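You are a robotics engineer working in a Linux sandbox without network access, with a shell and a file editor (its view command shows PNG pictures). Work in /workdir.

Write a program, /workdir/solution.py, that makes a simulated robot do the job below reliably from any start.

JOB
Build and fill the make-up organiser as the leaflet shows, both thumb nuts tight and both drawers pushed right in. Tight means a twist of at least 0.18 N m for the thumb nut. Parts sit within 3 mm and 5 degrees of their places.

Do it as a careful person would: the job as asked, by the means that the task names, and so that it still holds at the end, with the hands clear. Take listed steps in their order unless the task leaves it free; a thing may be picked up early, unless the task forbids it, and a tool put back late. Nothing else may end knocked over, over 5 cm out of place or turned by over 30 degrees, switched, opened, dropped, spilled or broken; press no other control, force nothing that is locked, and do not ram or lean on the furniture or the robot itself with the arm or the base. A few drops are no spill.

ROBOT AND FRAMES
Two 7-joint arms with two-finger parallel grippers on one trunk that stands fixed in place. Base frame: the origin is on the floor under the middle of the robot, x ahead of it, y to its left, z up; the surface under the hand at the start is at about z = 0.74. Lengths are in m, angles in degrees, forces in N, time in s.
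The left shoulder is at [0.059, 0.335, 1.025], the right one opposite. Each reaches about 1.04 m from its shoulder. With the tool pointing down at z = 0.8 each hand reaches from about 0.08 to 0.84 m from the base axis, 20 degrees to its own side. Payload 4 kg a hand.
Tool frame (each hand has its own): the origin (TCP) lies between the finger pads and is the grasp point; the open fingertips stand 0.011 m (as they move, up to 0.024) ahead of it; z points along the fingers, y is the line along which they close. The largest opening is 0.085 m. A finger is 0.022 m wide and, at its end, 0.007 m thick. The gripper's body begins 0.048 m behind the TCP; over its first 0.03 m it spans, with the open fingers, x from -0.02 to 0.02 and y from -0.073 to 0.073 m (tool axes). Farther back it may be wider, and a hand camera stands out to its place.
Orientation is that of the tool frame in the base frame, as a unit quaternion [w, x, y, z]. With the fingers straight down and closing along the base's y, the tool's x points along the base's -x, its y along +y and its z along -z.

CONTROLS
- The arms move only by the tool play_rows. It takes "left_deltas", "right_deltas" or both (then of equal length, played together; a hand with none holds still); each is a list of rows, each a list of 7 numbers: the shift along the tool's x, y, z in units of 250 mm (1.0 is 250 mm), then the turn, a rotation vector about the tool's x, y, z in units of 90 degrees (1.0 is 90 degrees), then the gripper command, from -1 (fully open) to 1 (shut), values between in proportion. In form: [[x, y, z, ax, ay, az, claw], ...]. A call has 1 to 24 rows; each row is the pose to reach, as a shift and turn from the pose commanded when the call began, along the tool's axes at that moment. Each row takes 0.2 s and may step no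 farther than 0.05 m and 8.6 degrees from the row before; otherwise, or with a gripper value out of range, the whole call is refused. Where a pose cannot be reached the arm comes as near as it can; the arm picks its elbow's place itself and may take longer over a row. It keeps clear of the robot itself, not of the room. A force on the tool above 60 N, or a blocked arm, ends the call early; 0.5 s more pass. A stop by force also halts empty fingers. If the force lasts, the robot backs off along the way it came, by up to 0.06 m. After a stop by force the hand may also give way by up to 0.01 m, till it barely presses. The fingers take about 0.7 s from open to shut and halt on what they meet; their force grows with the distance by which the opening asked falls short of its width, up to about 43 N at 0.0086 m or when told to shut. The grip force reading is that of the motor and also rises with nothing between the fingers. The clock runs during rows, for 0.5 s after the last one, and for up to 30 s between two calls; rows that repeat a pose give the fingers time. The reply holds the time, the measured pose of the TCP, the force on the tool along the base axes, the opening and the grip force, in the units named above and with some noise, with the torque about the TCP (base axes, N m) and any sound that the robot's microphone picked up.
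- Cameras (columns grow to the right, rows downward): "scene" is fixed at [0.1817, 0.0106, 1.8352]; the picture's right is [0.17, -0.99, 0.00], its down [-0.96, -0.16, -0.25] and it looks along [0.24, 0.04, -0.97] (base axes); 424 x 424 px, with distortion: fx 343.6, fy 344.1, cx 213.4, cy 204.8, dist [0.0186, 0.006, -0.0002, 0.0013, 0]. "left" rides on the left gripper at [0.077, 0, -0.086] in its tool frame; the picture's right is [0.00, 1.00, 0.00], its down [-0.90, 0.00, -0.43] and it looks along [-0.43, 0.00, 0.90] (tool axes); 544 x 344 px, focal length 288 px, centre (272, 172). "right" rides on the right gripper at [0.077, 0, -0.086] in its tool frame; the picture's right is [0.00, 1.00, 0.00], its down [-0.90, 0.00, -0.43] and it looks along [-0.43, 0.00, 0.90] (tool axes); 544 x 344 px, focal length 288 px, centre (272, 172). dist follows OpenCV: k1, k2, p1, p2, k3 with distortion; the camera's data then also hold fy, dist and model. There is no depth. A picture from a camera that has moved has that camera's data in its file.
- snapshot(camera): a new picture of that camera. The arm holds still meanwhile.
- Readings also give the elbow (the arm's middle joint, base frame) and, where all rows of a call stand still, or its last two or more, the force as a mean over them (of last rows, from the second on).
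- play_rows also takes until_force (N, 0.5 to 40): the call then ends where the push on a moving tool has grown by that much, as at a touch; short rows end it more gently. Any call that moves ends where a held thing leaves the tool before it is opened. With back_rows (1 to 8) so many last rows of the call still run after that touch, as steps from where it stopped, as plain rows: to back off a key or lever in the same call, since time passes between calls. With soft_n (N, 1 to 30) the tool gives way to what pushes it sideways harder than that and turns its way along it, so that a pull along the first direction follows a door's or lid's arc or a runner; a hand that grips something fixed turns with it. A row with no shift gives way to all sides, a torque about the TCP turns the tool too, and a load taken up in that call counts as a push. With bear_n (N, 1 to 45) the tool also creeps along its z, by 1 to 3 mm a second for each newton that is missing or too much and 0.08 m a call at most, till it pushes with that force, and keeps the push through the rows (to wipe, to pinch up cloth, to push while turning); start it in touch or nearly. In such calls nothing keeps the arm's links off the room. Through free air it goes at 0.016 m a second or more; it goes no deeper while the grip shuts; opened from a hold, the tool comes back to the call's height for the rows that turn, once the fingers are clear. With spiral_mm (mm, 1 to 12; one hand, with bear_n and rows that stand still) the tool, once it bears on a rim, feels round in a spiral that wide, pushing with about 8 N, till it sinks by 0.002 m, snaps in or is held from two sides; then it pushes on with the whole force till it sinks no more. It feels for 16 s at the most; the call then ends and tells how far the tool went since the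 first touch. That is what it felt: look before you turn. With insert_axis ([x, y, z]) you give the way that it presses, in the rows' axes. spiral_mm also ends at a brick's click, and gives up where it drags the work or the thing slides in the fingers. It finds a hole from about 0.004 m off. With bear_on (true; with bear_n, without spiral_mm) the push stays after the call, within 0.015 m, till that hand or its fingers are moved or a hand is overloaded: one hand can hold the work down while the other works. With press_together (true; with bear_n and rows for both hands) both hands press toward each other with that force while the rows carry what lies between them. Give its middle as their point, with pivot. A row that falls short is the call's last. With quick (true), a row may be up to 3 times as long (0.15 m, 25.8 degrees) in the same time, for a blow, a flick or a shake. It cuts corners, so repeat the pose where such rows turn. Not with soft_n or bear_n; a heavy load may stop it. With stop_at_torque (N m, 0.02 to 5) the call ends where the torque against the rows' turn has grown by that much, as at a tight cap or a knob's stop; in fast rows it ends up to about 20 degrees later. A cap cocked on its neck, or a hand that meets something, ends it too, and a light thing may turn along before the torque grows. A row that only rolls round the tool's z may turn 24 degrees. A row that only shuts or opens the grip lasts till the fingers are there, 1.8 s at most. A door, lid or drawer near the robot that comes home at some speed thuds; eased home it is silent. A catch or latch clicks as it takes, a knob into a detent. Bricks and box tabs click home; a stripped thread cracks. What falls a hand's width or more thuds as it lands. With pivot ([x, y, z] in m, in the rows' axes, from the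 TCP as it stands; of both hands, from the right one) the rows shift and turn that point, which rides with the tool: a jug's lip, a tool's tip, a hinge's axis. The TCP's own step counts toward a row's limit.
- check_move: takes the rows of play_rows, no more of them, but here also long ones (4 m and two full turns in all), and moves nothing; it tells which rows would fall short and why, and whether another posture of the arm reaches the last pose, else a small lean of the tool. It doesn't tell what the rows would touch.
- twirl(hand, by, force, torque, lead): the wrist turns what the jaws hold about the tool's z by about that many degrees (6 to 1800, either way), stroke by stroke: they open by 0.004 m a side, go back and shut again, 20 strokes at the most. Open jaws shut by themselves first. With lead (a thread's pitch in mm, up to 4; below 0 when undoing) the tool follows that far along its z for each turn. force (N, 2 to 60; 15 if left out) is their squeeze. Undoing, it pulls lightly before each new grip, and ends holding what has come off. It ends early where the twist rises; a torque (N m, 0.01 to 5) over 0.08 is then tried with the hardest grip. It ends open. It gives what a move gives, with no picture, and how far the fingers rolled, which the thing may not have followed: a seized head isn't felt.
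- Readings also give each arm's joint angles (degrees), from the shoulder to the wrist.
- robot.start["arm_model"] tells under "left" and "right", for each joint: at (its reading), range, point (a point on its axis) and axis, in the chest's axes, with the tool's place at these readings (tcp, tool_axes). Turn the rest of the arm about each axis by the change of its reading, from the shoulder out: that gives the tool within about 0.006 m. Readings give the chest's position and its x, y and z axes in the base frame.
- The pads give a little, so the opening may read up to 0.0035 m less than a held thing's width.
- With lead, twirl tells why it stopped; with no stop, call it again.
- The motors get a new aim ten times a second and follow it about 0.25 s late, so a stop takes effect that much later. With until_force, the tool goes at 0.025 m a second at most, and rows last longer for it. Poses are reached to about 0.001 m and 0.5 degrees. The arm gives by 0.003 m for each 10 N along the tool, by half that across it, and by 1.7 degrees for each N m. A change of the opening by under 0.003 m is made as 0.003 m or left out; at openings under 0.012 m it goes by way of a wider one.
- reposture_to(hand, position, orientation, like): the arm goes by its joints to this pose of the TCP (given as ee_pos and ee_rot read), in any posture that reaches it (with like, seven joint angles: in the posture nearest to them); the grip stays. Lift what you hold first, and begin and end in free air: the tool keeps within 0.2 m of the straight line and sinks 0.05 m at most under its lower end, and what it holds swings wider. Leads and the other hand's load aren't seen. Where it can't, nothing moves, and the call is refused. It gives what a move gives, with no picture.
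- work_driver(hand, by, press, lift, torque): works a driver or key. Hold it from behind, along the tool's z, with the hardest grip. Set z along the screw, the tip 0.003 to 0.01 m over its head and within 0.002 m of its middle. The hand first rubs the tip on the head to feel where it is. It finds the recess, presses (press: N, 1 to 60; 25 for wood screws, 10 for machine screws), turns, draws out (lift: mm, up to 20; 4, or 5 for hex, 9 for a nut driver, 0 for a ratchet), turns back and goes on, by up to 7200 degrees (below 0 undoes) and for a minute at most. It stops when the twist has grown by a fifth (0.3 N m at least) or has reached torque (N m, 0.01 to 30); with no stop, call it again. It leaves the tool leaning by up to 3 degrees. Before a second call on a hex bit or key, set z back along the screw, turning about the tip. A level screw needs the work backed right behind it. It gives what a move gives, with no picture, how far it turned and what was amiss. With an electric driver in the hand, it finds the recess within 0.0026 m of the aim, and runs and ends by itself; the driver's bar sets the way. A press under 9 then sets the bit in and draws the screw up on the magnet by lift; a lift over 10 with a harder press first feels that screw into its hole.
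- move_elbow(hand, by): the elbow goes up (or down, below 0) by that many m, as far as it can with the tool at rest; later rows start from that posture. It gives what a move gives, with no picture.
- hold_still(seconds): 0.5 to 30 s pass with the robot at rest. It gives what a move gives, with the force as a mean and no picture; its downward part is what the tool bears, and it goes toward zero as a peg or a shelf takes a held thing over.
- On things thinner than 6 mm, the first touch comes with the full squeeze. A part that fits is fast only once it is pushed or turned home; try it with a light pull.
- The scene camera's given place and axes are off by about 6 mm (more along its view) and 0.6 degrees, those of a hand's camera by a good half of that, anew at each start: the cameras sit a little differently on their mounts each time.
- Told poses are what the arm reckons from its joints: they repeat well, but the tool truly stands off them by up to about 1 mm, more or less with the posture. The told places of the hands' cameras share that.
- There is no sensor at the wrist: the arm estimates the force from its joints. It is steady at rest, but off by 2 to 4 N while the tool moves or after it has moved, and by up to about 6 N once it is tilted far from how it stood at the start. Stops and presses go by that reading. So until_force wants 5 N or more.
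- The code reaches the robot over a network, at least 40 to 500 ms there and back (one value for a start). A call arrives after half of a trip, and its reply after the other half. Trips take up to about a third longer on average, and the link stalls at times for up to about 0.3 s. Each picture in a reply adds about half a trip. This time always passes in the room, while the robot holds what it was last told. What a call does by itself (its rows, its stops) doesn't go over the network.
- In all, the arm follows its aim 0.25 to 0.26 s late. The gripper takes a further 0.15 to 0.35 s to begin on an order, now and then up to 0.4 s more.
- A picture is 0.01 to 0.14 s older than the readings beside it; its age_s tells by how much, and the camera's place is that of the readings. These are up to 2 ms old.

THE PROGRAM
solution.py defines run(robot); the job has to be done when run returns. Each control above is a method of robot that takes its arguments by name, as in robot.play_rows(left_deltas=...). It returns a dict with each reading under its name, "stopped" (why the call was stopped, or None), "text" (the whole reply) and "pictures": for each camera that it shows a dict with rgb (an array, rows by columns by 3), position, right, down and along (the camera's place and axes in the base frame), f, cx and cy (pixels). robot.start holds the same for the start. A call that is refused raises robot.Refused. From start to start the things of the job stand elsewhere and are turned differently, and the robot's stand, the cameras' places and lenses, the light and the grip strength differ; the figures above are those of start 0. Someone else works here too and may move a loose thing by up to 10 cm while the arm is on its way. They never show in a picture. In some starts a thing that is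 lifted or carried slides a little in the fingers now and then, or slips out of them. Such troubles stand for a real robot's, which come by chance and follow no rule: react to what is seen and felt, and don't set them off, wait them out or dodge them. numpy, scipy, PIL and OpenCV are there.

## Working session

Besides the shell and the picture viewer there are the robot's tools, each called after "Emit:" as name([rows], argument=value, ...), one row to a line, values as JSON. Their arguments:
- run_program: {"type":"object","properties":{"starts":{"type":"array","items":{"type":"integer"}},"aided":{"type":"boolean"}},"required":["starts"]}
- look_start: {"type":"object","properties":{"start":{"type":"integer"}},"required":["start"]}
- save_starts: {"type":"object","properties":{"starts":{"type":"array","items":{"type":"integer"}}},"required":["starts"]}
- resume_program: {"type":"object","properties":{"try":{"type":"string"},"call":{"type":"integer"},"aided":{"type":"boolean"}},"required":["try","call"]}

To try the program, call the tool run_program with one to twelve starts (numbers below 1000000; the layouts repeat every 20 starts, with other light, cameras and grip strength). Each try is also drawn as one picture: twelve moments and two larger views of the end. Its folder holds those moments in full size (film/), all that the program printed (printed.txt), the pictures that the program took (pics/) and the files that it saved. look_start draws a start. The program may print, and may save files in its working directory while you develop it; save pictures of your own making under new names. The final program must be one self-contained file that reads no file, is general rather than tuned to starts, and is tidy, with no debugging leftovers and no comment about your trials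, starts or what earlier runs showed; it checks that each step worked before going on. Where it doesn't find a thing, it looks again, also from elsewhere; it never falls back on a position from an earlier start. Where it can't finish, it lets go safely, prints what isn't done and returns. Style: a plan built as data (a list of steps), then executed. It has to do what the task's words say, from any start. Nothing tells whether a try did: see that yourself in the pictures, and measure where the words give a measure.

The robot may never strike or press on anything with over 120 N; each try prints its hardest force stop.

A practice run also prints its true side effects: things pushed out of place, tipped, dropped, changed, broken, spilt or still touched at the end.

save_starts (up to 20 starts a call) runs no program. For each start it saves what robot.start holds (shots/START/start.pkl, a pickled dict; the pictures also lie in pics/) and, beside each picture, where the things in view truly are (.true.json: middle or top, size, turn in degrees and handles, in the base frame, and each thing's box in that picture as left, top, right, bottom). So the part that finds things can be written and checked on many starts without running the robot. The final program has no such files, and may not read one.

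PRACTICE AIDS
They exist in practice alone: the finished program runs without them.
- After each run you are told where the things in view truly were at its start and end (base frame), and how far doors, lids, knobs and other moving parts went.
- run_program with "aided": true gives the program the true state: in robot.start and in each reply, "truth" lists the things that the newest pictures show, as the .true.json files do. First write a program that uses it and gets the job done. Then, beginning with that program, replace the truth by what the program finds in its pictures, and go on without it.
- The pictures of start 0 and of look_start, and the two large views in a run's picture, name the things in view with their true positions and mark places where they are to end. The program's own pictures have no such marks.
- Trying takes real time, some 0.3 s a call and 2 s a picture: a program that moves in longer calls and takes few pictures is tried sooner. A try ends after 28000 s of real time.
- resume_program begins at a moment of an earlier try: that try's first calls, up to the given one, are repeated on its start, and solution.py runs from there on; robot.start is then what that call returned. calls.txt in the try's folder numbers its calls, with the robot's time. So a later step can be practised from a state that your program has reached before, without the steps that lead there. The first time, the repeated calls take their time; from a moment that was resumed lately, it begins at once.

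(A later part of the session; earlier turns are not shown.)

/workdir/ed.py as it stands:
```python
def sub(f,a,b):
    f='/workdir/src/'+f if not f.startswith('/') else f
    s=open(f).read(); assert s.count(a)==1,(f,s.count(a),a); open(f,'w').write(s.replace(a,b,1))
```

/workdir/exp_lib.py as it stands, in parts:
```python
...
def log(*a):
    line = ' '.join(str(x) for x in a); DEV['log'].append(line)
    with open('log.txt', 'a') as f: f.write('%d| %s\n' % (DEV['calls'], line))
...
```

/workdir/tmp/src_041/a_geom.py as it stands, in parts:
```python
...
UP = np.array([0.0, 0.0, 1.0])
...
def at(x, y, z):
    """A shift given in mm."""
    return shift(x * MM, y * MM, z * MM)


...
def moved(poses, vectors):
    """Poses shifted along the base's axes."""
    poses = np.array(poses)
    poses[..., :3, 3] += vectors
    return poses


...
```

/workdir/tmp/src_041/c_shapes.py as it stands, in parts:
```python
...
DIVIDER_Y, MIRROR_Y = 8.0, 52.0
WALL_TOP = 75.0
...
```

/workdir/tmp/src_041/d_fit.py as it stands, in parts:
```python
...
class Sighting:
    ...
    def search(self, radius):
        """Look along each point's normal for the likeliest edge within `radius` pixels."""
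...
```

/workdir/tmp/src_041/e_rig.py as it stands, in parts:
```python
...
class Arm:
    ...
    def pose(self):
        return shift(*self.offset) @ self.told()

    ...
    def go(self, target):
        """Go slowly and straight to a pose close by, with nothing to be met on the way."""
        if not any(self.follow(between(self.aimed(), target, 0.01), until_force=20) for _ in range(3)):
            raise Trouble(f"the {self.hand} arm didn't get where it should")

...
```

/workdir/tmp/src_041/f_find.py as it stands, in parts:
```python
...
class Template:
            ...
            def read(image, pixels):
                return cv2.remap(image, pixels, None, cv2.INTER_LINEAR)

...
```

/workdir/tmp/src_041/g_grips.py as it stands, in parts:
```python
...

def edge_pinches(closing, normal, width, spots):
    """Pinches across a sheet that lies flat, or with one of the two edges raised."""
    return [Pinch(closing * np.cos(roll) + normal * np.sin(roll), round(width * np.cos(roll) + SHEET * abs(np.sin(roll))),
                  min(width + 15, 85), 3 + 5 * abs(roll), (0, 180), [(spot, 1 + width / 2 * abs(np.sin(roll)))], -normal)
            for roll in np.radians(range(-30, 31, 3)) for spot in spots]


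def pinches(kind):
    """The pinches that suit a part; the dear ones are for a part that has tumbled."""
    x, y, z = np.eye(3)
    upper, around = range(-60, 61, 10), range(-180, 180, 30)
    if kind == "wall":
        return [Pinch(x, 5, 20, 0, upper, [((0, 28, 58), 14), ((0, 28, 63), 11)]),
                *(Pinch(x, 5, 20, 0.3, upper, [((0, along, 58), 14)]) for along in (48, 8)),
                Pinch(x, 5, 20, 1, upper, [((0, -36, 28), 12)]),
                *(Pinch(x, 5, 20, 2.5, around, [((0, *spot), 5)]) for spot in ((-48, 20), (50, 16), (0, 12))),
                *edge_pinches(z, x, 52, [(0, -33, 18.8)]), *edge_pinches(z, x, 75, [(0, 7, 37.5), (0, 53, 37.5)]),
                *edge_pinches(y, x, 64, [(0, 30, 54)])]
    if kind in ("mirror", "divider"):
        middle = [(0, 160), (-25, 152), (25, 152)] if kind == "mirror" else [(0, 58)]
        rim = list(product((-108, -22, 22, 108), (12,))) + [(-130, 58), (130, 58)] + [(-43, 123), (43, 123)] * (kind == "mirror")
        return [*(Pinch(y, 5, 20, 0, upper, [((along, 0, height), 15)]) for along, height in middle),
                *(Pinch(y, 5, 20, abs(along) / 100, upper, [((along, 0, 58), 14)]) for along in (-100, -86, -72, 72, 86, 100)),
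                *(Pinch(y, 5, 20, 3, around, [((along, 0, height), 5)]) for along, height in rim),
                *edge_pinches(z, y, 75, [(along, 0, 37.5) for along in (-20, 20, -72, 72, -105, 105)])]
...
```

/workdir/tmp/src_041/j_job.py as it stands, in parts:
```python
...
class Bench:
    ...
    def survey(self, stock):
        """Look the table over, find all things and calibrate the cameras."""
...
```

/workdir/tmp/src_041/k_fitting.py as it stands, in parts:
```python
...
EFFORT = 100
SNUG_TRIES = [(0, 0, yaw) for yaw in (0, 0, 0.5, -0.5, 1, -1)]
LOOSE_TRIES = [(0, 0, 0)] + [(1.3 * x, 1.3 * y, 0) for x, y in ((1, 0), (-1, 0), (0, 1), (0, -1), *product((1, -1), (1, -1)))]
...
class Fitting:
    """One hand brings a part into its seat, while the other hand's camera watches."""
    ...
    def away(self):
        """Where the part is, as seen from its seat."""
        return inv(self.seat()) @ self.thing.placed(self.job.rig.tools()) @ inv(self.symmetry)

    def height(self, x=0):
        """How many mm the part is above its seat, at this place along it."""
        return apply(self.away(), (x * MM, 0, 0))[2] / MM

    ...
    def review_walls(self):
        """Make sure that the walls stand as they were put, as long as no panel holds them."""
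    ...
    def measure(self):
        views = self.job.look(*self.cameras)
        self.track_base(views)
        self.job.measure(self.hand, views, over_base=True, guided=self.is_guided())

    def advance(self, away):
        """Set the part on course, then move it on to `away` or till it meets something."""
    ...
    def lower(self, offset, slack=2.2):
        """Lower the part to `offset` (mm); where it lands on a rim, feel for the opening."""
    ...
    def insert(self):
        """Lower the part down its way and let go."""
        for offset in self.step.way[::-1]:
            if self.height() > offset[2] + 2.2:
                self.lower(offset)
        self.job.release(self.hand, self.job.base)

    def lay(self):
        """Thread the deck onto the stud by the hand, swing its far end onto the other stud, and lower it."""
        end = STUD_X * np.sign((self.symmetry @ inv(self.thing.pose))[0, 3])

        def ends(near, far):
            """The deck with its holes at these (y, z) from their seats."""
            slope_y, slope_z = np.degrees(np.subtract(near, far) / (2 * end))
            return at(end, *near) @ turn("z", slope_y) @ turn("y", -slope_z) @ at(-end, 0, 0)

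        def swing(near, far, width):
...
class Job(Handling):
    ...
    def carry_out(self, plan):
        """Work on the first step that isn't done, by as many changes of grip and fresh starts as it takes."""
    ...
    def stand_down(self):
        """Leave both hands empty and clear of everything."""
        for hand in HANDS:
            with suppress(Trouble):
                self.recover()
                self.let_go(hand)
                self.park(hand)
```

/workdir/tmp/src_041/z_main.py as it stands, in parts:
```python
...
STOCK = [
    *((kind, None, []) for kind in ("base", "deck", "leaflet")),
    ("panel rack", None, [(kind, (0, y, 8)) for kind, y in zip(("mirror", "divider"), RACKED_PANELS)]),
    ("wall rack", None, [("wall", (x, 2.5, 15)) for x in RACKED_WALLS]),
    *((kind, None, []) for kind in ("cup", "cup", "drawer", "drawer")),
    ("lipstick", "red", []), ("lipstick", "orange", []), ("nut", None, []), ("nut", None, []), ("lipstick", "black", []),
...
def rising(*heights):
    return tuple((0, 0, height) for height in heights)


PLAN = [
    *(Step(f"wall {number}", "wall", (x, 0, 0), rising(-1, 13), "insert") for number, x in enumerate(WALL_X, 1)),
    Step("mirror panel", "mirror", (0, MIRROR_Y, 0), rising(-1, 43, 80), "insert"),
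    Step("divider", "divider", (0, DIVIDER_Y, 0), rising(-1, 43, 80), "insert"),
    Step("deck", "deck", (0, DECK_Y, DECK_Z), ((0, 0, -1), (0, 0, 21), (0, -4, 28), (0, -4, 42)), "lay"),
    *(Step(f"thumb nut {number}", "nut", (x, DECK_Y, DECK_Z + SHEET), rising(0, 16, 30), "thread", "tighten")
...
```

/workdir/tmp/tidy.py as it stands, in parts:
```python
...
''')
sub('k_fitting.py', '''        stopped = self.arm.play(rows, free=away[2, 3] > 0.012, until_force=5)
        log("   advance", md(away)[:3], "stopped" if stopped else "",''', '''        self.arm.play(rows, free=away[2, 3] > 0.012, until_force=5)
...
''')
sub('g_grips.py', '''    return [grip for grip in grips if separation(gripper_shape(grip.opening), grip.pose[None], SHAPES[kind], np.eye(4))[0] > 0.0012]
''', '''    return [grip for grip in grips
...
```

Emit:
run_program(starts=[144,92,67,97,63,91])

```text
start 144: the program ran to its end; ended at 720 s after 413 calls; force stops 0; side effects: none; picture: runs/044_start144/film.png
truly, at the start (base frame, m): organiser base middle [0.469, 0.204, 0.777], turned -83.0 degrees; stepped wall panel middle [0.561, 0.555, 0.789], turned -77.0 degrees; stepped wall panel middle [0.571, 0.514, 0.789], turned -77.0 degrees; stepped wall panel middle [0.58, 0.473, 0.789], turned -77.0 degrees; stepped wall panel middle [0.59, 0.433, 0.789], turned -77.0 degrees; slotted divider middle [0.436, -0.046, 0.785], turned -175.0 degrees; mirror panel middle [0.439, -0.09, 0.837], turned -175.0 degrees; deck board middle [0.298, 0.187, 0.753], turned -88.0 degrees; small drawer middle [0.319, 0.444, 0.759], turned -85.0 degrees; brush cup middle [0.454, -0.241, 0.789], turned -32.0 degrees; small drawer middle [0.337, 0.66, 0.759], turned 44.0 degrees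; brush cup middle [0.576, -0.218, 0.789], turned -165.0 degrees; lipstick middle [0.231, -0.169, 0.781], turned -114.0 degrees; lipstick middle [0.376, -0.182, 0.781], turned -93.0 degrees; lipstick middle [0.329, -0.232, 0.781], turned -52.0 degrees; thumb nut middle [0.43, -0.149, 0.746], turned 4.0 degrees
truly, at the end (base frame, m): organiser base middle [0.469, 0.204, 0.777], turned -83.0 degrees; stepped wall panel middle [0.454, 0.333, 0.79], turned -83.0 degrees; stepped wall panel middle [0.464, 0.247, 0.79], turned -83.0 degrees; stepped wall panel middle [0.475, 0.162, 0.79], turned -83.0 degrees; stepped wall panel middle [0.485, 0.076, 0.79], turned -83.0 degrees; slotted divider middle [0.476, 0.205, 0.793], turned -83.0 degrees; mirror panel middle [0.52, 0.211, 0.845], turned -83.0 degrees; deck board middle [0.298, 0.187, 0.753], turned -88.0 degrees; small drawer middle [0.319, 0.444, 0.759], turned -85.0 degrees; brush cup middle [0.454, -0.241, 0.789], turned -32.0 degrees; small drawer middle [0.337, 0.66, 0.759], turned 44.0 degrees; brush cup middle [0.576, -0.218, 0.789], turned -165.0 degrees; lipstick middle [0.231, -0.169, 0.781], turned -114.0 degrees; lipstick middle [0.376, -0.182, 0.781], turned -93.0 degrees; lipstick middle [0.329, -0.232, 0.781], turned -52.0 degrees; thumb nut middle [0.43, -0.149, 0.746], turned 4.0 degrees
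done

start 92: the program ran to its end; ended at 695 s after 416 calls; force stops 0; side effects: none; picture: runs/044_start92/film.png
truly, at the start (base frame, m): organiser base middle [0.596, 0.194, 0.777], turned -89.0 degrees; stepped wall panel middle [0.633, 0.534, 0.789], turned -84.0 degrees; stepped wall panel middle [0.637, 0.493, 0.789], turned -84.0 degrees; stepped wall panel middle [0.641, 0.451, 0.789], turned -84.0 degrees; stepped wall panel middle [0.646, 0.409, 0.789], turned -84.0 degrees; slotted divider middle [0.578, -0.072, 0.785], turned 175.0 degrees; mirror panel middle [0.574, -0.116, 0.837], turned 175.0 degrees; deck board middle [0.339, 0.132, 0.753], turned -95.0 degrees; small drawer middle [0.413, 0.376, 0.759], turned 123.0 degrees; brush cup middle [0.457, 0.075, 0.789], turned -45.0 degrees; small drawer middle [0.6, 0.634, 0.759], turned -176.0 degrees; brush cup middle [0.552, -0.229, 0.789], turned -130.0 degrees; lipstick middle [0.403, -0.175, 0.781], turned -71.0 degrees; lipstick middle [0.449, -0.168, 0.781], turned -88.0 degrees; lipstick middle [0.437, -0.237, 0.781], turned -87.0 degrees; thumb nut middle [0.35, -0.172, 0.746], turned -14.0 degrees
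truly, at the end (base frame, m): organiser base middle [0.596, 0.194, 0.777], turned -89.0 degrees; stepped wall panel middle [0.594, 0.323, 0.79], turned -89.0 degrees; stepped wall panel middle [0.596, 0.237, 0.79], turned -89.0 degrees; stepped wall panel middle [0.598, 0.151, 0.79], turned -89.0 degrees; stepped wall panel middle [0.6, 0.065, 0.79], turned -89.0 degrees; slotted divider middle [0.604, 0.194, 0.793], turned -89.0 degrees; mirror panel middle [0.648, 0.195, 0.845], turned -89.0 degrees; deck board middle [0.339, 0.132, 0.753], turned -95.0 degrees; small drawer middle [0.413, 0.376, 0.759], turned 123.0 degrees; brush cup middle [0.457, 0.075, 0.789], turned -45.0 degrees; small drawer middle [0.6, 0.634, 0.759], turned -176.0 degrees; brush cup middle [0.552, -0.229, 0.789], turned -130.0 degrees; lipstick middle [0.403, -0.175, 0.781], turned -71.0 degrees; lipstick middle [0.449, -0.168, 0.781], turned -88.0 degrees; lipstick middle [0.437, -0.237, 0.781], turned -87.0 degrees; thumb nut middle [0.35, -0.172, 0.746], turned -14.0 degrees
done

start 67: the program ran to its end; ended at 701 s after 423 calls; force stops 0; side effects: none; picture: runs/044_start67/film.png
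truly, at the start (base frame, m): organiser base middle [0.488, 0.0, 0.777], turned 93.0 degrees; stepped wall panel middle [0.525, 0.392, 0.789], turned -110.0 degrees; stepped wall panel middle [0.511, 0.353, 0.789], turned -110.0 degrees; stepped wall panel middle [0.497, 0.313, 0.789], turned -110.0 degrees; stepped wall panel middle [0.483, 0.274, 0.789], turned -110.0 degrees; slotted divider middle [0.415, -0.249, 0.785], turned 177.0 degrees; mirror panel middle [0.413, -0.293, 0.837], turned 177.0 degrees; deck board middle [0.32, -0.021, 0.753], turned -78.0 degrees; small drawer middle [0.344, 0.228, 0.759], turned 85.0 degrees; brush cup middle [0.382, -0.548, 0.789], turned 81.0 degrees; brush cup middle [0.495, -0.506, 0.789], turned 29.0 degrees; lipstick middle [0.271, -0.409, 0.781], turned -52.0 degrees; lipstick middle [0.477, -0.411, 0.781], turned -108.0 degrees; lipstick middle [0.404, -0.399, 0.781], turned -99.0 degrees; thumb nut middle [0.616, -0.334, 0.746], turned 163.0 degrees; thumb nut middle [0.522, -0.412, 0.746], turned -124.0 degrees
truly, at the end (base frame, m): organiser base middle [0.488, 0.0, 0.777], turned 93.0 degrees; stepped wall panel middle [0.492, -0.129, 0.79], turned 93.0 degrees; stepped wall panel middle [0.488, -0.043, 0.79], turned 93.0 degrees; stepped wall panel middle [0.485, 0.043, 0.79], turned 93.0 degrees; stepped wall panel middle [0.481, 0.128, 0.79], turned 93.0 degrees; slotted divider middle [0.48, -0.001, 0.793], turned 93.0 degrees; mirror panel middle [0.436, -0.003, 0.845], turned 93.0 degrees; deck board middle [0.32, -0.021, 0.753], turned -78.0 degrees; small drawer middle [0.344, 0.228, 0.759], turned 85.0 degrees; brush cup middle [0.382, -0.548, 0.789], turned 81.0 degrees; small drawer middle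 [0.321, 0.382, 0.759], turned 147.0 degrees; brush cup middle [0.495, -0.506, 0.789], turned 29.0 degrees; lipstick middle [0.271, -0.409, 0.781], turned -52.0 degrees; lipstick middle [0.477, -0.411, 0.781], turned -108.0 degrees; lipstick middle [0.404, -0.399, 0.781], turned -99.0 degrees; thumb nut middle [0.616, -0.334, 0.746], turned 163.0 degrees
done

start 97: the program ran to its end; ended at 765 s after 414 calls; force stops 0; side effects: none; picture: runs/044_start97/film.png
truly, at the start (base frame, m): organiser base middle [0.461, 0.042, 0.777], turned -93.0 degrees; stepped wall panel middle [0.487, 0.439, 0.789], turned -73.0 degrees; stepped wall panel middle [0.499, 0.399, 0.789], turned -73.0 degrees; stepped wall panel middle [0.511, 0.359, 0.789], turned -73.0 degrees; stepped wall panel middle [0.523, 0.319, 0.789], turned -73.0 degrees; slotted divider middle [0.349, -0.194, 0.785], turned 173.0 degrees; mirror panel middle [0.344, -0.238, 0.837], turned 173.0 degrees; deck board middle [0.25, 0.036, 0.753], turned -92.0 degrees; small drawer middle [0.284, 0.3, 0.759], turned 101.0 degrees; brush cup middle [0.389, -0.549, 0.789], turned -3.0 degrees; small drawer middle [0.332, 0.429, 0.759], turned -102.0 degrees; brush cup middle [0.556, -0.438, 0.789], turned -73.0 degrees; lipstick middle [0.465, -0.427, 0.781], turned -122.0 degrees; lipstick middle [0.267, -0.304, 0.781], turned -58.0 degrees; lipstick middle [0.4, -0.325, 0.781], turned -74.0 degrees; thumb nut middle [0.271, -0.379, 0.746], turned 180.0 degrees
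truly, at the end (base frame, m): organiser base middle [0.461, 0.042, 0.777], turned -93.0 degrees; stepped wall panel middle [0.469, 0.17, 0.79], turned -93.0 degrees; stepped wall panel middle [0.464, 0.084, 0.79], turned -93.0 degrees; stepped wall panel middle [0.459, -0.001, 0.79], turned -93.0 degrees; stepped wall panel middle [0.455, -0.087, 0.79], turned -93.0 degrees; slotted divider middle [0.468, 0.041, 0.793], turned 87.0 degrees; mirror panel middle [0.513, 0.039, 0.845], turned -93.0 degrees; deck board middle [0.25, 0.036, 0.753], turned -92.0 degrees; small drawer middle [0.284, 0.3, 0.759], turned 101.0 degrees; brush cup middle [0.389, -0.549, 0.789], turned -3.0 degrees; small drawer middle [0.332, 0.429, 0.759], turned -102.0 degrees; brush cup middle [0.556, -0.438, 0.789], turned -73.0 degrees; lipstick middle [0.465, -0.427, 0.781], turned -122.0 degrees; lipstick middle [0.267, -0.304, 0.781], turned -58.0 degrees; lipstick middle [0.4, -0.325, 0.781], turned -74.0 degrees; thumb nut middle [0.271, -0.379, 0.746], turned 180.0 degrees
done

start 63: the program ran to its end; ended at 645 s after 412 calls; force stops 0; side effects: none; picture: runs/044_start63/film.png
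truly, at the start (base frame, m): organiser base middle [0.594, -0.019, 0.777], turned -104.0 degrees; stepped wall panel middle [0.591, 0.342, 0.789], turned -72.0 degrees; stepped wall panel middle [0.604, 0.302, 0.789], turned -72.0 degrees; stepped wall panel middle [0.617, 0.262, 0.789], turned -72.0 degrees; stepped wall panel middle [0.63, 0.222, 0.789], turned -72.0 degrees; slotted divider middle [0.57, -0.255, 0.785], turned -180.0 degrees; mirror panel middle [0.57, -0.299, 0.837], turned -180.0 degrees; deck board middle [0.381, -0.064, 0.753], turned -92.0 degrees; small drawer middle [0.462, 0.319, 0.759], turned -110.0 degrees; brush cup middle [0.402, -0.458, 0.789], turned -68.0 degrees; small drawer middle [0.574, 0.494, 0.759], turned -147.0 degrees; brush cup middle [0.616, -0.385, 0.789], turned -137.0 degrees; lipstick middle [0.422, -0.362, 0.781], turned -58.0 degrees; lipstick middle [0.538, -0.394, 0.781], turned -70.0 degrees; lipstick middle [0.489, -0.362, 0.781], turned -96.0 degrees; thumb nut middle [0.367, -0.324, 0.746], turned -106.0 degrees
truly, at the end (base frame, m): organiser base middle [0.594, -0.019, 0.777], turned -104.0 degrees; stepped wall panel middle [0.626, 0.106, 0.79], turned -104.0 degrees; stepped wall panel middle [0.606, 0.022, 0.79], turned -104.0 degrees; stepped wall panel middle [0.585, -0.061, 0.79], turned -104.0 degrees; stepped wall panel middle [0.564, -0.144, 0.79], turned -104.0 degrees; slotted divider middle [0.602, -0.021, 0.793], turned 76.0 degrees; mirror panel middle [0.645, -0.032, 0.845], turned -104.0 degrees; deck board middle [0.381, -0.064, 0.753], turned -92.0 degrees; small drawer middle [0.462, 0.319, 0.759], turned -110.0 degrees; brush cup middle [0.402, -0.458, 0.789], turned -68.0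 degrees; small drawer middle [0.574, 0.494, 0.759], turned -147.0 degrees; brush cup middle [0.616, -0.385, 0.789], turned -137.0 degrees; lipstick middle [0.422, -0.362, 0.781], turned -58.0 degrees; lipstick middle [0.538, -0.394, 0.781], turned -70.0 degrees; lipstick middle [0.489, -0.362, 0.781], turned -96.0 degrees; thumb nut middle [0.367, -0.324, 0.746], turned -106.0 degrees
done

start 91: the program ran to its end; ended at 653 s after 416 calls; force stops 0; side effects: none; picture: runs/044_start91/film.png
truly, at the start (base frame, m): organiser base middle [0.474, 0.161, 0.777], turned -95.0 degrees; stepped wall panel middle [0.497, 0.524, 0.789], turned -92.0 degrees; stepped wall panel middle [0.495, 0.482, 0.789], turned -92.0 degrees; stepped wall panel middle [0.494, 0.44, 0.789], turned -92.0 degrees; stepped wall panel middle [0.492, 0.398, 0.789], turned -92.0 degrees; slotted divider middle [0.473, -0.075, 0.785], turned -177.0 degrees; mirror panel middle [0.476, -0.118, 0.837], turned -177.0 degrees; deck board middle [0.297, 0.176, 0.753], turned -89.0 degrees; small drawer middle [0.336, 0.439, 0.759], turned 179.0 degrees; brush cup middle [0.637, -0.299, 0.789], turned 127.0 degrees; small drawer middle [0.515, 0.65, 0.759], turned 158.0 degrees; brush cup middle [0.73, -0.173, 0.789], turned 164.0 degrees; lipstick middle [0.349, -0.268, 0.781], turned -72.0 degrees; lipstick middle [0.377, -0.183, 0.781], turned -85.0 degrees; lipstick middle [0.423, -0.305, 0.781], turned -77.0 degrees; thumb nut middle [0.275, -0.045, 0.746], turned 130.0 degrees
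truly, at the end (base frame, m): organiser base middle [0.474, 0.161, 0.777], turned -95.0 degrees; stepped wall panel middle [0.487, 0.288, 0.79], turned -95.0 degrees; stepped wall panel middle [0.479, 0.203, 0.79], turned -95.0 degrees; stepped wall panel middle [0.471, 0.117, 0.79], turned -95.0 degrees; stepped wall panel middle [0.463, 0.032, 0.79], turned -95.0 degrees; slotted divider middle [0.482, 0.159, 0.793], turned -95.0 degrees; mirror panel middle [0.526, 0.155, 0.845], turned -95.0 degrees; deck board middle [0.297, 0.176, 0.753], turned -89.0 degrees; small drawer middle [0.336, 0.439, 0.759], turned 179.0 degrees; brush cup middle [0.637, -0.299, 0.789], turned 127.0 degrees; small drawer middle [0.515, 0.65, 0.759], turned 158.0 degrees; brush cup middle [0.73, -0.173, 0.789], turned 164.0 degrees; lipstick middle [0.349, -0.268, 0.781], turned -72.0 degrees; lipstick middle [0.377, -0.183, 0.781], turned -85.0 degrees; lipstick middle [0.423, -0.305, 0.781], turned -77.0 degrees; thumb nut middle [0.275, -0.045, 0.746], turned 130.0 degrees
done
```

```bash
cd /workdir; for d in runs/044_*; do echo $d; grep -h "TRIAL\|!!" $d/log.txt | sed 's/  */ /g; s/.*TRIAL //; s/(0\.[0-9]*)//g; s/(1\.00)//g' | python3 -c "
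import sys,re
for l in sys.stdin:
    m=re.match(r'(\w)\w* (\S+) h (\S+) \[(.*?)\] \[(.*?)\] (.*)',l)
    if not m: print(l.strip()[:100]); continue
    a=[float(x) for x in m[4].split()]
    print(m[1],m[2],'h',m[3],'x%.1f p%.1f'%(a[0],a[4]),'F',m[5].split(',')[2],'|',m[6])
"; done
```

```text
runs/044_start144
m 0 h 28.0 x0.3 p0.1 F  -2.1 | -0.3/0.1 0.1/0.0 -0.2/0.1 -0.2/-0.0
m 0.7 h 28.0 x0.7 p-0.1 F  -0.2 | -0.2/0.2 0.1/-0.1 -0.1/0.1 -0.2/-0.0
m -0.7 h 27.7 x-0.4 p0.0 F  -0.4 | -0.2/0.2 0.0/-0.0 -0.1/0.0 -0.2/-0.1
m 1.2 h 27.3 x1.6 p0.1 F  -1.9 | 0.5/0.5 -0.1/0.1 -0.1/0.1 -0.1/-0.0
m -1.2 h 27.5 x-1.9 p0.1 F  -1.1 | -0.4/0.2 0.1/-0.1 -0.0/-0.0 -0.2/0.1
m 1.7 h 36.6 x1.3 p0.1 F  0.2 | -0.4/0.4 0.1/-0.1 -0.3/0.2 -0.1/0.1
m -1.7 h 27.5 x-0.6 p-0.3 F  -0.8 | -0.2/0.1 -0.1/0.1 -0.2/0.2 -0.2/-0.0
m 2.3 h 36.4 x2.1 p0.1 F  0.3 | -0.0/0.2 -0.1/0.2 -0.1/0.0 -0.2/-0.1
m -2.3 h 27.8 x-2.8 p0.1 F  -1.3 | -0.2/0.3 0.0/-0.1 -0.2/0.1 -0.2/0.0
d 0 h 27.9 x0.1 p-0.0 F  -0.3 | 0.1/-0.1 0.3/-0.3 0.3/-0.1 -0.1/-0.3
d 0.7 h 27.8 x0.5 p-0.0 F  -1.4 | 0.1/-0.1 0.1/-0.2 -0.0/-0.1 -0.1/-0.2
d -0.7 h 27.7 x-0.2 p0.1 F  -1.3 | 0.1/-0.0 0.1/-0.2 0.3/-0.1 -0.1/-0.2
d 1.2 h 28.0 x1.3 p-0.2 F  -2.2 | 0.1/-0.1 0.1/-0.1 0.5/-0.2 -0.0/0.0
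d -1.2 h 28.8 x-1.1 p-0.2 F  -1.6 | 0.3/-0.7 0.2/-0.6 -0.1/-0.4 -0.2/-0.6
d 1.7 h 27.8 x1.2 p0.4 F  -2.6 | -0.0/0.1 -0.2/0.0 0.1/-0.1 0.0/0.0
d -1.7 h 29.1 x-0.5 p-0.3 F  -1.3 | 0.3/-0.5 0.2/-0.5 0.1/-0.4 -0.1/-0.5
d 2.3 h 27.8 x1.6 p0.0 F  -2.4 | -0.1/0.2 0.1/-0.0 0.0/-0.1 -0.1/-0.1
d -2.3 h 37.2 x-1.8 p-0.2 F  1.9 | 0.1/-0.1 0.2/-0.1 -0.0/-0.1 -0.1/-0.1
runs/044_start63
m 0 h 28.1 x-0.7 p0.2 F  1.0 | 0.1/0.5 0.0/0.1 0.1/-0.3 0.2/-0.3
m 0.7 h 39.2 x1.2 p-0.2 F  2.1 | 0.1/0.3 -0.1/0.1 0.0/-0.1 0.0/-0.0
m -0.7 h 28.4 x-1.4 p0.2 F  1.5 | 0.1/0.2 -0.1/0.1 0.1/-0.1 0.1/-1.0
m 1.2 h 27.0 x1.9 p-0.2 F  0.9 | 0.1/0.2 0.1/-0.1 0.2/-0.3 0.3/-0.1
m -1.2 h 35.2 x-0.8 p-0.3 F  0.2 | 0.1/0.1 0.1/-0.1 0.2/-0.2 0.1/-0.3
m 1.7 h 28.1 x-0.0 p0.6 F  1.0 | 0.0/0.3 0.0/-0.1 0.1/-0.2 0.2/-0.2
m -1.7 h 38.2 x-2.1 p0.1 F  2.5 | -0.0/0.2 0.1/-0.0 0.2/-0.2 -0.0/-1.0
m 2.3 h 38.3 x3.0 p-0.2 F  1.3 | 0.1/0.3 0.0/-0.1 0.1/-0.1 0.1/-0.1
m -2.3 h 37.5 x-2.5 p0.1 F  1.6 | -0.1/0.2 0.1/-0.1 0.1/-0.1 -0.2/-0.9
d 0 h 27.6 x0.1 p-0.0 F  0.9 | 0.1/0.2 0.2/0.1 -0.0/-0.0 0.0/0.0
d 0.7 h 28.5 x0.2 p0.1 F  0.8 | 0.6/0.6 0.2/0.2 -0.1/-0.0 0.1/-0.1
d -0.7 h 28.5 x-0.9 p0.2 F  1.4 | -0.8/-2.3 0.2/0.0 0.0/0.0 0.1/-0.0
d 1.2 h 27.9 x0.6 p0.3 F  1.0 | 0.7/0.5 0.3/0.1 0.0/0.0 -0.0/0.0
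d -1.2 h 28.2 x-1.0 p-0.1 F  2.4 | 0.8/-0.1 0.2/-0.2 0.3/-0.5 0.4/-0.5
d 1.7 h 27.7 x1.3 p-0.0 F  0.1 | 0.4/0.8 0.2/0.2 -0.1/0.1 -0.1/0.2
d -1.7 h 37.3 x-1.6 p-0.1 F  2.4 | 0.5/0.6 0.0/0.1 -0.0/0.0 0.1/-0.1
d 2.3 h 28.9 x1.4 p0.5 F  0.7 | -0.7/-1.8 0.2/0.4 -0.2/-0.0 -0.3/0.6
d -2.3 h 38.4 x-2.2 p-0.1 F  -0.3 | 1.0/0.2 0.3/-0.0 0.3/0.1 0.5/-0.6
runs/044_start67
m 0 h 35.9 x-1.2 p0.1 F  2.0 | 0.0/0.1 -0.1/0.3 -0.1/0.6 0.1/0.8
m 0.7 h 45.4 x0.4 p-0.0 F  -0.5 | 0.1/0.1 -0.2/0.5 -0.2/0.8 -0.2/1.0
m -0.7 h 44.1 x0.2 p-0.3 F  0.3 | 1.1/-1.5 0.5/-0.5 -0.2/-0.2 0.2/0.1
m 1.2 h 33.6 x0.8 p0.4 F  -0.2 | -0.1/-0.1 -0.4/0.8 -0.2/0.2 -0.2/0.9
m -1.2 h 27.9 x-0.5 p-0.1 F  0.9 | -0.1/5.8 0.5/-0.5 0.1/-0.2 0.2/-0.2
m 1.7 h 38.1 x1.9 p-0.1 F  -0.1 | 0.5/1.5 0.3/-0.2 0.1/-0.3 0.1/0.1
m -1.7 h 27.3 x-2.0 p0.0 F  -0.4 | -0.2/0.0 0.0/-0.1 -0.0/-0.0 -0.2/0.1
m 2.3 h 43.8 x0.5 p0.2 F  1.0 | -0.1/0.1 -0.1/0.0 0.1/1.1 -0.4/1.2
m -2.3 h 27.5 x-0.1 p-0.2 F  1.7 | -0.1/-0.0 -0.1/0.4 -0.3/0.2 -0.1/0.4
d 0 h 28.2 x-0.1 p-0.2 F  3.5 | -0.1/0.1 -0.2/0.2 -0.1/-0.2 -0.4/-0.1
d 0.7 h 35.9 x0.8 p-0.3 F  1.3 | -0.0/0.0 0.0/-0.1 0.1/-0.1 -0.3/0.4
d -0.7 h 27.3 x-0.8 p0.2 F  0.3 | 0.0/-0.0 -0.1/0.0 0.2/-0.1 -0.3/0.1
d 1.2 h 28.3 x1.0 p-0.2 F  1.5 | -0.3/0.3 -0.0/0.1 -0.1/0.0 -0.3/0.2
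d -1.2 h 27.8 x-1.0 p-0.1 F  1.3 | 0.3/-0.5 0.2/0.2 -0.2/-0.1 -0.3/0.2
d 1.7 h 27.8 x1.4 p0.3 F  1.2 | -0.1/0.1 -0.3/0.3 -0.6/-0.1 -0.3/0.3
d -1.7 h 28.4 x-1.0 p-0.1 F  3.4 | 0.1/-0.1 0.0/-0.1 -0.2/-0.1 -0.3/0.1
d 2.3 h 38.2 x2.4 p-0.1 F  2.5 | 0.0/-0.0 0.1/-0.1 -0.0/-0.1 -0.3/0.2
d -2.3 h 30.9 x-1.4 p-0.1 F  0.2 | -0.1/0.1 0.0/-0.1 0.1/-0.1 -0.3/0.2
runs/044_start91
m 0 h 28.1 x-0.1 p-0.1 F  -1.1 | 0.1/-0.0 -0.1/0.1 0.1/-0.0 0.2/-0.2
m 0.7 h 27.8 x0.7 p-0.0 F  -0.8 | 0.1/0.0 0.1/-0.2 0.1/-0.1 -0.1/-0.3
m -0.7 h 28.1 x-0.7 p0.0 F  -1.6 | 0.0/-0.0 0.2/-0.2 0.1/-0.0 0.1/-0.2
m 1.2 h 27.7 x1.4 p0.0 F  -1.9 | 0.0/0.0 0.1/-0.1 0.1/-0.1 0.1/-0.1
m -1.2 h 27.9 x-0.9 p-0.1 F  -0.4 | -0.0/0.0 -0.1/0.1 0.1/-0.1 0.2/-0.1
m 1.7 h 27.4 x1.4 p0.1 F  -2.1 | 0.1/-0.0 0.0/-0.1 0.2/-0.1 0.2/0.0
m -1.7 h 28.1 x-1.6 p-0.1 F  -0.7 | -0.0/-0.0 0.1/-0.0 0.1/-0.3 0.2/-0.2
m 2.3 h 28.0 x2.4 p-0.1 F  0.1 | 0.0/0.0 -0.3/0.3 0.0/-0.1 0.2/-0.0
m -2.3 h 37.9 x-2.1 p0.1 F  2.2 | 0.4/0.6 0.0/-0.0 0.0/-0.0 0.3/-0.1
d 0 h 28.0 x-0.3 p0.1 F  0.4 | 0.0/0.0 -0.0/0.0 -0.4/0.4 -0.3/0.6
d 0.7 h 37.9 x0.1 p0.8 F  0.3 | 0.0/0.0 -0.0/0.0 0.0/0.1 -0.2/0.0
d -0.7 h 26.8 x-0.5 p-0.6 F  1.3 | 0.0/0.0 -0.2/0.0 -0.2/0.4 -0.2/0.1
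d 1.2 h 33.2 x-0.3 p0.5 F  -1.2 | 0.0/0.0 0.0/0.0 -0.5/0.6 -0.4/0.5
d -1.2 h 28.1 x-0.5 p-0.3 F  -0.6 | 0.0/-0.0 0.0/-0.0 -0.6/0.7 -0.4/0.6
d 1.7 h 37.4 x2.7 p0.1 F  1.5 | 0.0/-0.0 -0.0/-0.0 0.1/0.0 0.0/-0.1
d -1.7 h 26.3 x-1.4 p-0.7 F  0.7 | 0.0/-0.0 0.0/0.0 0.0/0.0 -0.1/0.0
d 2.3 h 45.2 x-0.1 p0.2 F  -0.5 | -0.0/0.0 -0.2/0.0 -0.5/0.5 -0.9/1.0
d -2.3 h 37.7 x-0.8 p0.1 F  1.5 | 0.0/-0.0 -0.0/-0.0 -0.2/0.2 0.1/-0.2
runs/044_start92
m 0 h 27.9 x-0.3 p0.1 F  -2.1 | -0.0/-0.1 -0.1/-0.1 0.1/0.0 -0.0/-0.3
m 0.7 h 27.5 x0.6 p0.2 F  -2.0 | 0.0/0.1 -0.0/-0.1 0.2/-0.1 -0.2/-0.2
m -0.7 h 27.9 x-1.2 p0.1 F  -1.4 | 0.0/-0.1 -0.1/0.1 0.2/-0.2 -0.0/-0.2
m 1.2 h 27.4 x1.1 p0.1 F  -1.9 | -0.0/-0.0 0.0/-0.0 0.0/-0.0 0.0/-0.1
m -1.2 h 28.0 x-1.5 p-0.0 F  -1.2 | -0.0/-0.1 0.3/-0.7 0.4/-0.4 0.1/-0.1
m 1.7 h 27.9 x1.5 p0.0 F  -1.2 | -0.1/-0.1 -0.0/0.1 0.1/-0.0 -0.3/-0.1
m -1.7 h 27.7 x-1.0 p-0.1 F  -0.4 | 0.0/0.1 -0.1/-0.2 0.2/-0.1 -0.1/-0.2
m 2.3 h 27.9 x2.3 p-0.1 F  -1.5 | 0.0/0.0 0.1/-0.1 -0.0/0.1 -0.1/0.1
m -2.3 h 28.0 x-1.8 p-0.2 F  -1.2 | -0.0/-0.7 0.0/-0.1 0.0/-0.1 -0.3/-1.1
d 0 h 28.2 x-0.6 p0.3 F  0.0 | 0.0/0.1 0.1/0.2 -0.4/0.4 -0.4/0.4
d 0.7 h 28.1 x0.3 p0.2 F  -0.6 | 0.1/0.2 0.1/0.2 -0.3/0.5 -0.2/0.2
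d -0.7 h 27.4 x-0.4 p-0.0 F  -1.8 | 0.0/0.1 0.1/0.2 -0.3/0.3 -0.3/0.2
d 1.2 h 27.8 x1.0 p-0.2 F  -0.9 | 0.1/0.2 0.1/0.2 -0.4/0.5 -0.2/0.3
d -1.2 h 27.7 x-0.6 p-0.2 F  -0.6 | 0.1/0.0 0.1/0.1 -0.1/0.3 -0.1/0.1
d 1.7 h 28.0 x1.1 p0.3 F  -1.8 | 0.1/-0.0 0.1/0.2 -0.2/0.2 -0.1/0.3
d -1.7 h 27.9 x-1.1 p-0.2 F  -1.1 | 0.1/0.0 0.1/0.1 -0.1/0.2 -0.1/-0.0
d 2.3 h 37.5 x2.6 p0.2 F  -0.1 | 0.1/0.0 0.1/0.1 -0.3/0.3 -0.1/0.1
d -2.3 h 37.5 x-2.5 p0.1 F  0.0 | -0.0/-0.0 0.0/0.1 -0.3/0.3 -0.2/0.1
runs/044_start97
m 0 h 27.9 x0.5 p-0.1 F  1.0 | 0.2/-0.1 0.0/0.1 0.2/-0.3 0.3/-0.3
m 0.7 h 27.8 x0.7 p-0.1 F  2.3 | 0.2/-0.1 0.0/0.1 0.1/-0.2 0.5/-0.4
m -0.7 h 28.1 x-0.3 p-0.1 F  1.1 | 0.2/-0.0 0.0/-0.0 0.1/-0.1 0.2/-0.3
m 1.2 h 28.4 x0.5 p0.2 F  0.8 | 0.2/-0.1 -0.0/0.1 0.1/-0.1 0.1/-0.4
m -1.2 h 28.2 x-1.0 p-0.1 F  2.2 | 0.2/-0.1 -0.1/0.1 0.1/-0.1 0.1/-0.2
m 1.7 h 36.3 x0.3 p0.4 F  -1.0 | -0.0/-1.2 -0.1/0.1 0.0/0.0 0.1/-0.3
m -1.7 h 34.3 x0.4 p-0.5 F  0.3 | 0.2/-0.3 0.1/-0.0 0.2/-0.1 0.3/-0.3
m 2.3 h 39.4 x2.4 p-0.1 F  -0.7 | 0.2/0.0 -0.0/0.1 0.0/-0.1 0.3/-0.2
m -2.3 h 37.5 x-3.3 p-0.1 F  3.2 | 0.2/0.0 0.0/0.1 0.1/-0.1 0.2/-0.5
d 0 h 28.9 x-1.9 p0.4 F  1.8 | 0.3/0.1 0.4/-0.1 -0.0/-0.1 -0.1/-0.0
d 0.7 h 37.0 x0.1 p0.3 F  0.1 | 0.2/0.1 0.3/-0.1 -0.0/-0.3 -0.1/0.1
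d -0.7 h 36.0 x-0.9 p-0.5 F  -0.4 | 0.2/0.1 0.3/-0.2 -0.1/0.1 -0.1/0.2
d 1.2 h 39.7 x1.5 p0.5 F  -0.2 | 0.2/0.1 0.2/-0.2 -0.1/-0.1 0.1/-0.1
d -1.2 h 40.7 x-0.9 p0.4 F  0.7 | 0.2/0.1 0.2/-0.1 0.0/-0.0 -0.1/0.1
d 1.7 h 39.5 x1.9 p-0.3 F  0.4 | 0.2/0.1 0.2/-0.0 -0.2/0.1 -0.1/0.1
d -1.7 h 36.0 x-2.8 p0.7 F  2.2 | 0.2/0.0 0.2/-0.0 -0.0/-0.0 -0.2/0.2
d 2.3 h 37.5 x2.9 p-0.8 F  -0.3 | 0.2/0.1 0.2/0.0 -0.1/0.0 -0.2/0.1
d -2.3 h 37.8 x-1.7 p0.1 F  0.1 | 0.2/0.1 0.2/0.1 -0.2/0.1 -0.3/0.3
```

```bash
cd /workdir && cat > /tmp/p1.py <<'E'
from ed import sub
sub('k_fitting.py', '''SNUG_TRIES = [''', '''PANEL_TRIES = (0, 0, 0.7, -0.7, 0, 1.4, -1.4)
SNUG_TRIES = [''')
sub('k_fitting.py', '''    def lay(self):
''', '''    def mesh(self):
        """Lower a panel over the walls. Where it lands on them it is set anew, since rubbing may drag them over."""
        for offset in self.step.way[:0:-1]:
            self.lower(offset)
        for x in PANEL_TRIES:
            self.measure()
            self.advance(at(*self.step.way[0]) @ at(x, 0, 0))
            if self.height() < WALL_TOP / 2 - 9:
                break
            self.arm.go(moved(self.arm.pose(), 0.008 * UP))
        else:
            self.review_walls()
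        self.insert()

    def lay(self):
''')
sub('z_main.py', '''(0, MIRROR_Y, 0), rising(-1, 43, 80), "insert")''', '''(0, MIRROR_Y, 0), rising(-1, 43, 80), "mesh")''')
sub('z_main.py', '''(0, DIVIDER_Y, 0), rising(-1, 43, 80), "insert")''', '''(0, DIVIDER_Y, 0), rising(-1, 43, 80), "mesh")''')
E
PYTHONPATH=/workdir python /tmp/p1.py
cat > t112.py <<'E'
import glob,re,collections
n=collections.defaultdict(lambda:[0,0,[]])
for d in sorted(glob.glob('/workdir/runs/0[1-4][0-9]_*')):
    try: L=open(d+'/log.txt').read().split('\n')
    except: continue
    cur=None
    for l in L:
        m=re.search(r'grasp (\w+) (\w+) err .* gap (\S+) (\d+) \[(.*?)\]',l)
        if m:
            k=(m[2],int(m[4]))
            if abs(float(m[3])*1000-int(m[4]))>3.5: cur=None; n[k+('miss',)][0]+=1; continue
            cur=k; n[k][0]+=1
        elif cur and ('left the tool' in l and 'trouble' in l or 'has left the fingers' in l):
            n[cur][1]+=1; n[cur][2].append(d[14:].replace('_start','/')); cur=None
for k in sorted(n,key=str): print(k,n[k][:2],n[k][2] if n[k][0]<60 else '')
E
python t112.py; sed -n 104,135p src/h_plan.py
```

```text
('cup', 3) [42, 0] []
('cup', 36) [238, 9] 
('cup', 78) [29, 1] ['023/45']
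('deck', 56) [1, 1] ['025/2']
('deck', 56, 'miss') [2, 0] []
('deck', 57) [145, 6] 
('deck', 57, 'miss') [9, 0] []
('divider', 5) [148, 1] 
('divider', 75) [3, 0] []
('divider', 75, 'miss') [1, 0] []
('drawer', 15) [267, 8] 
('drawer', 15, 'miss') [2, 0] []
('drawer', 3) [30, 1] ['035/115']
('drawer', 58) [5, 0] []
('lipstick', 18) [422, 15] 
('mirror', 5) [169, 0] 
('mirror', 75) [3, 0] []
('nut', 13) [5, 0] []
('nut', 13, 'miss') [2, 0] []
('nut', 26) [316, 7] 
('nut', 26, 'miss') [2, 0] []
('wall', 5) [602, 7] 
('wall', 52) [3, 3] ['043/144', '043/144', '043/144']
('wall', 64) [1, 0] []
('wall', 72) [1, 0] []
('wall', 75) [6, 1] ['028/16']
('wall', 75, 'miss') [1, 0] []
        tools = berth.pose @ np.array([grip.pose for grip in grips])
        carried = np.stack([moved(tools, step) for step in berth.shifts()], 1)
        emptied = np.stack([carried[:, 0] @ shift(z=-back) for back in (0, BACK / 2, BACK)], 1)
        room = self.room(hand, np.concatenate([carried, emptied], 1)).min(1)
        gaps, obstacles = np.where((room > 0) & (tools[:, 2, 2] < -0.25), 0.04, -1), self.obstacles(thing)
        for stack, sizes in ((emptied, [grip.opening for grip in grips]), (carried, [grip.width for grip in grips])):
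            for size in set(sizes):
                some = (gaps > 0.0012) & (np.array(sizes) == size)
                if some.any():
                    least = self.hand_clearance(hand, stack[some].reshape(-1, 4, 4), size, obstacles)
                    gaps[some] = np.minimum(gaps[some], least.reshape(some.sum(), -1).min(1))
        costs = (np.array([grip.cost for grip in grips]) / 2 + 3 * (1 + tools[:, 2, 2])
                 - 1.5 * self.arms[hand].sign * tools[:, 1, 3]
                 + 1.5 * np.exp(-np.maximum(room, 0) / 10) + np.exp(-np.maximum(gaps, 0) / 0.004))
        for failed in [berth.pose @ grip.pose for other, grip in self.failed_grips if other is thing]:
            costs += np.linalg.norm((tools - failed)[:, :3] @ (0.04, 0, -0.06, 1), axis=1) < 0.018
        return np.where(gaps > 0.0012, costs, np.inf)

    def rate_takings(self, hand, thing, grips):
        """The costs of picking a part up; they are higher where other things hide a small part from the hand's camera."""
        pose = thing.placed()
        cameras = pose @ np.array([grip.pose for grip in grips]) @ shift(z=-BACK) @ CAMERA_MOUNT
        blind = hidden(cameras[:, :3, 3], apply(pose, thing.shape.middle), [(*pair, 0.005) for pair in self.obstacles(thing)])
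        return self.rate(hand, thing, grips, Berth(pose, LIFT)) + 1.5 * blind * (thing.kind in STANDERS)

    def rate_seatings(self, hand, thing, grips, berth):
        """Costs by symmetry of the part (rows) and grip (columns). A nut is turned, so the tool must stand upright on it."""
        turns = symmetries(thing.kind)
        apt = [index for index, grip in enumerate(grips) if grip.firm and (thing.kind != "nut" or grip.pose[2, 2] < -0.985)]
        costs = np.full((len(turns), len(grips)), np.inf)
        if apt and not self.is_blocked(thing, berth):
            turned = [grips[index]._replace(pose=symmetry @ grips[index].pose) for symmetry in turns for index in apt]
```

```bash
cd /workdir && cat > /tmp/p2.py <<'E'
from ed import sub
sub('g_grips.py', '''def edge_pinches(closing, normal, width, spots):''', '''def edge_pinches(closing, normal, width, spots, cost=3):''')
sub('g_grips.py', '''min(width + 15, 85), 3 + 5 * abs(roll), (0, 180)''', '''min(width + 15, 85), cost + 5 * abs(roll), (0, 180)''')
sub('g_grips.py', '''edge_pinches(z, x, 52, [(0, -33, 18.8)])''', '''edge_pinches(z, x, 52, [(0, -33, 18.8)], 9)''')
E
PYTHONPATH=/workdir python /tmp/p2.py
cat > x12.py <<'E'

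_advance = Fitting.advance
def advance(self, away):
    bias = {'mirror': 2.2, 'divider': -2.0}.get(self.thing.kind, 0)
    _advance(self, away @ at(bias if self.height() > 28 and away[2, 3] < 0.05 else 0, 0, 0))
Fitting.advance = advance
def script(job):
    globals()['EFFORT'] = 20
    job.survey(STOCK)
    try: job.carry_out(PLAN[:6]); print('done')
    except Trouble as e: log('!! FAILED', e); print(repr(e))
    job.stand_down()
E
python mk.py x12.py
```

```text
(no output)
```

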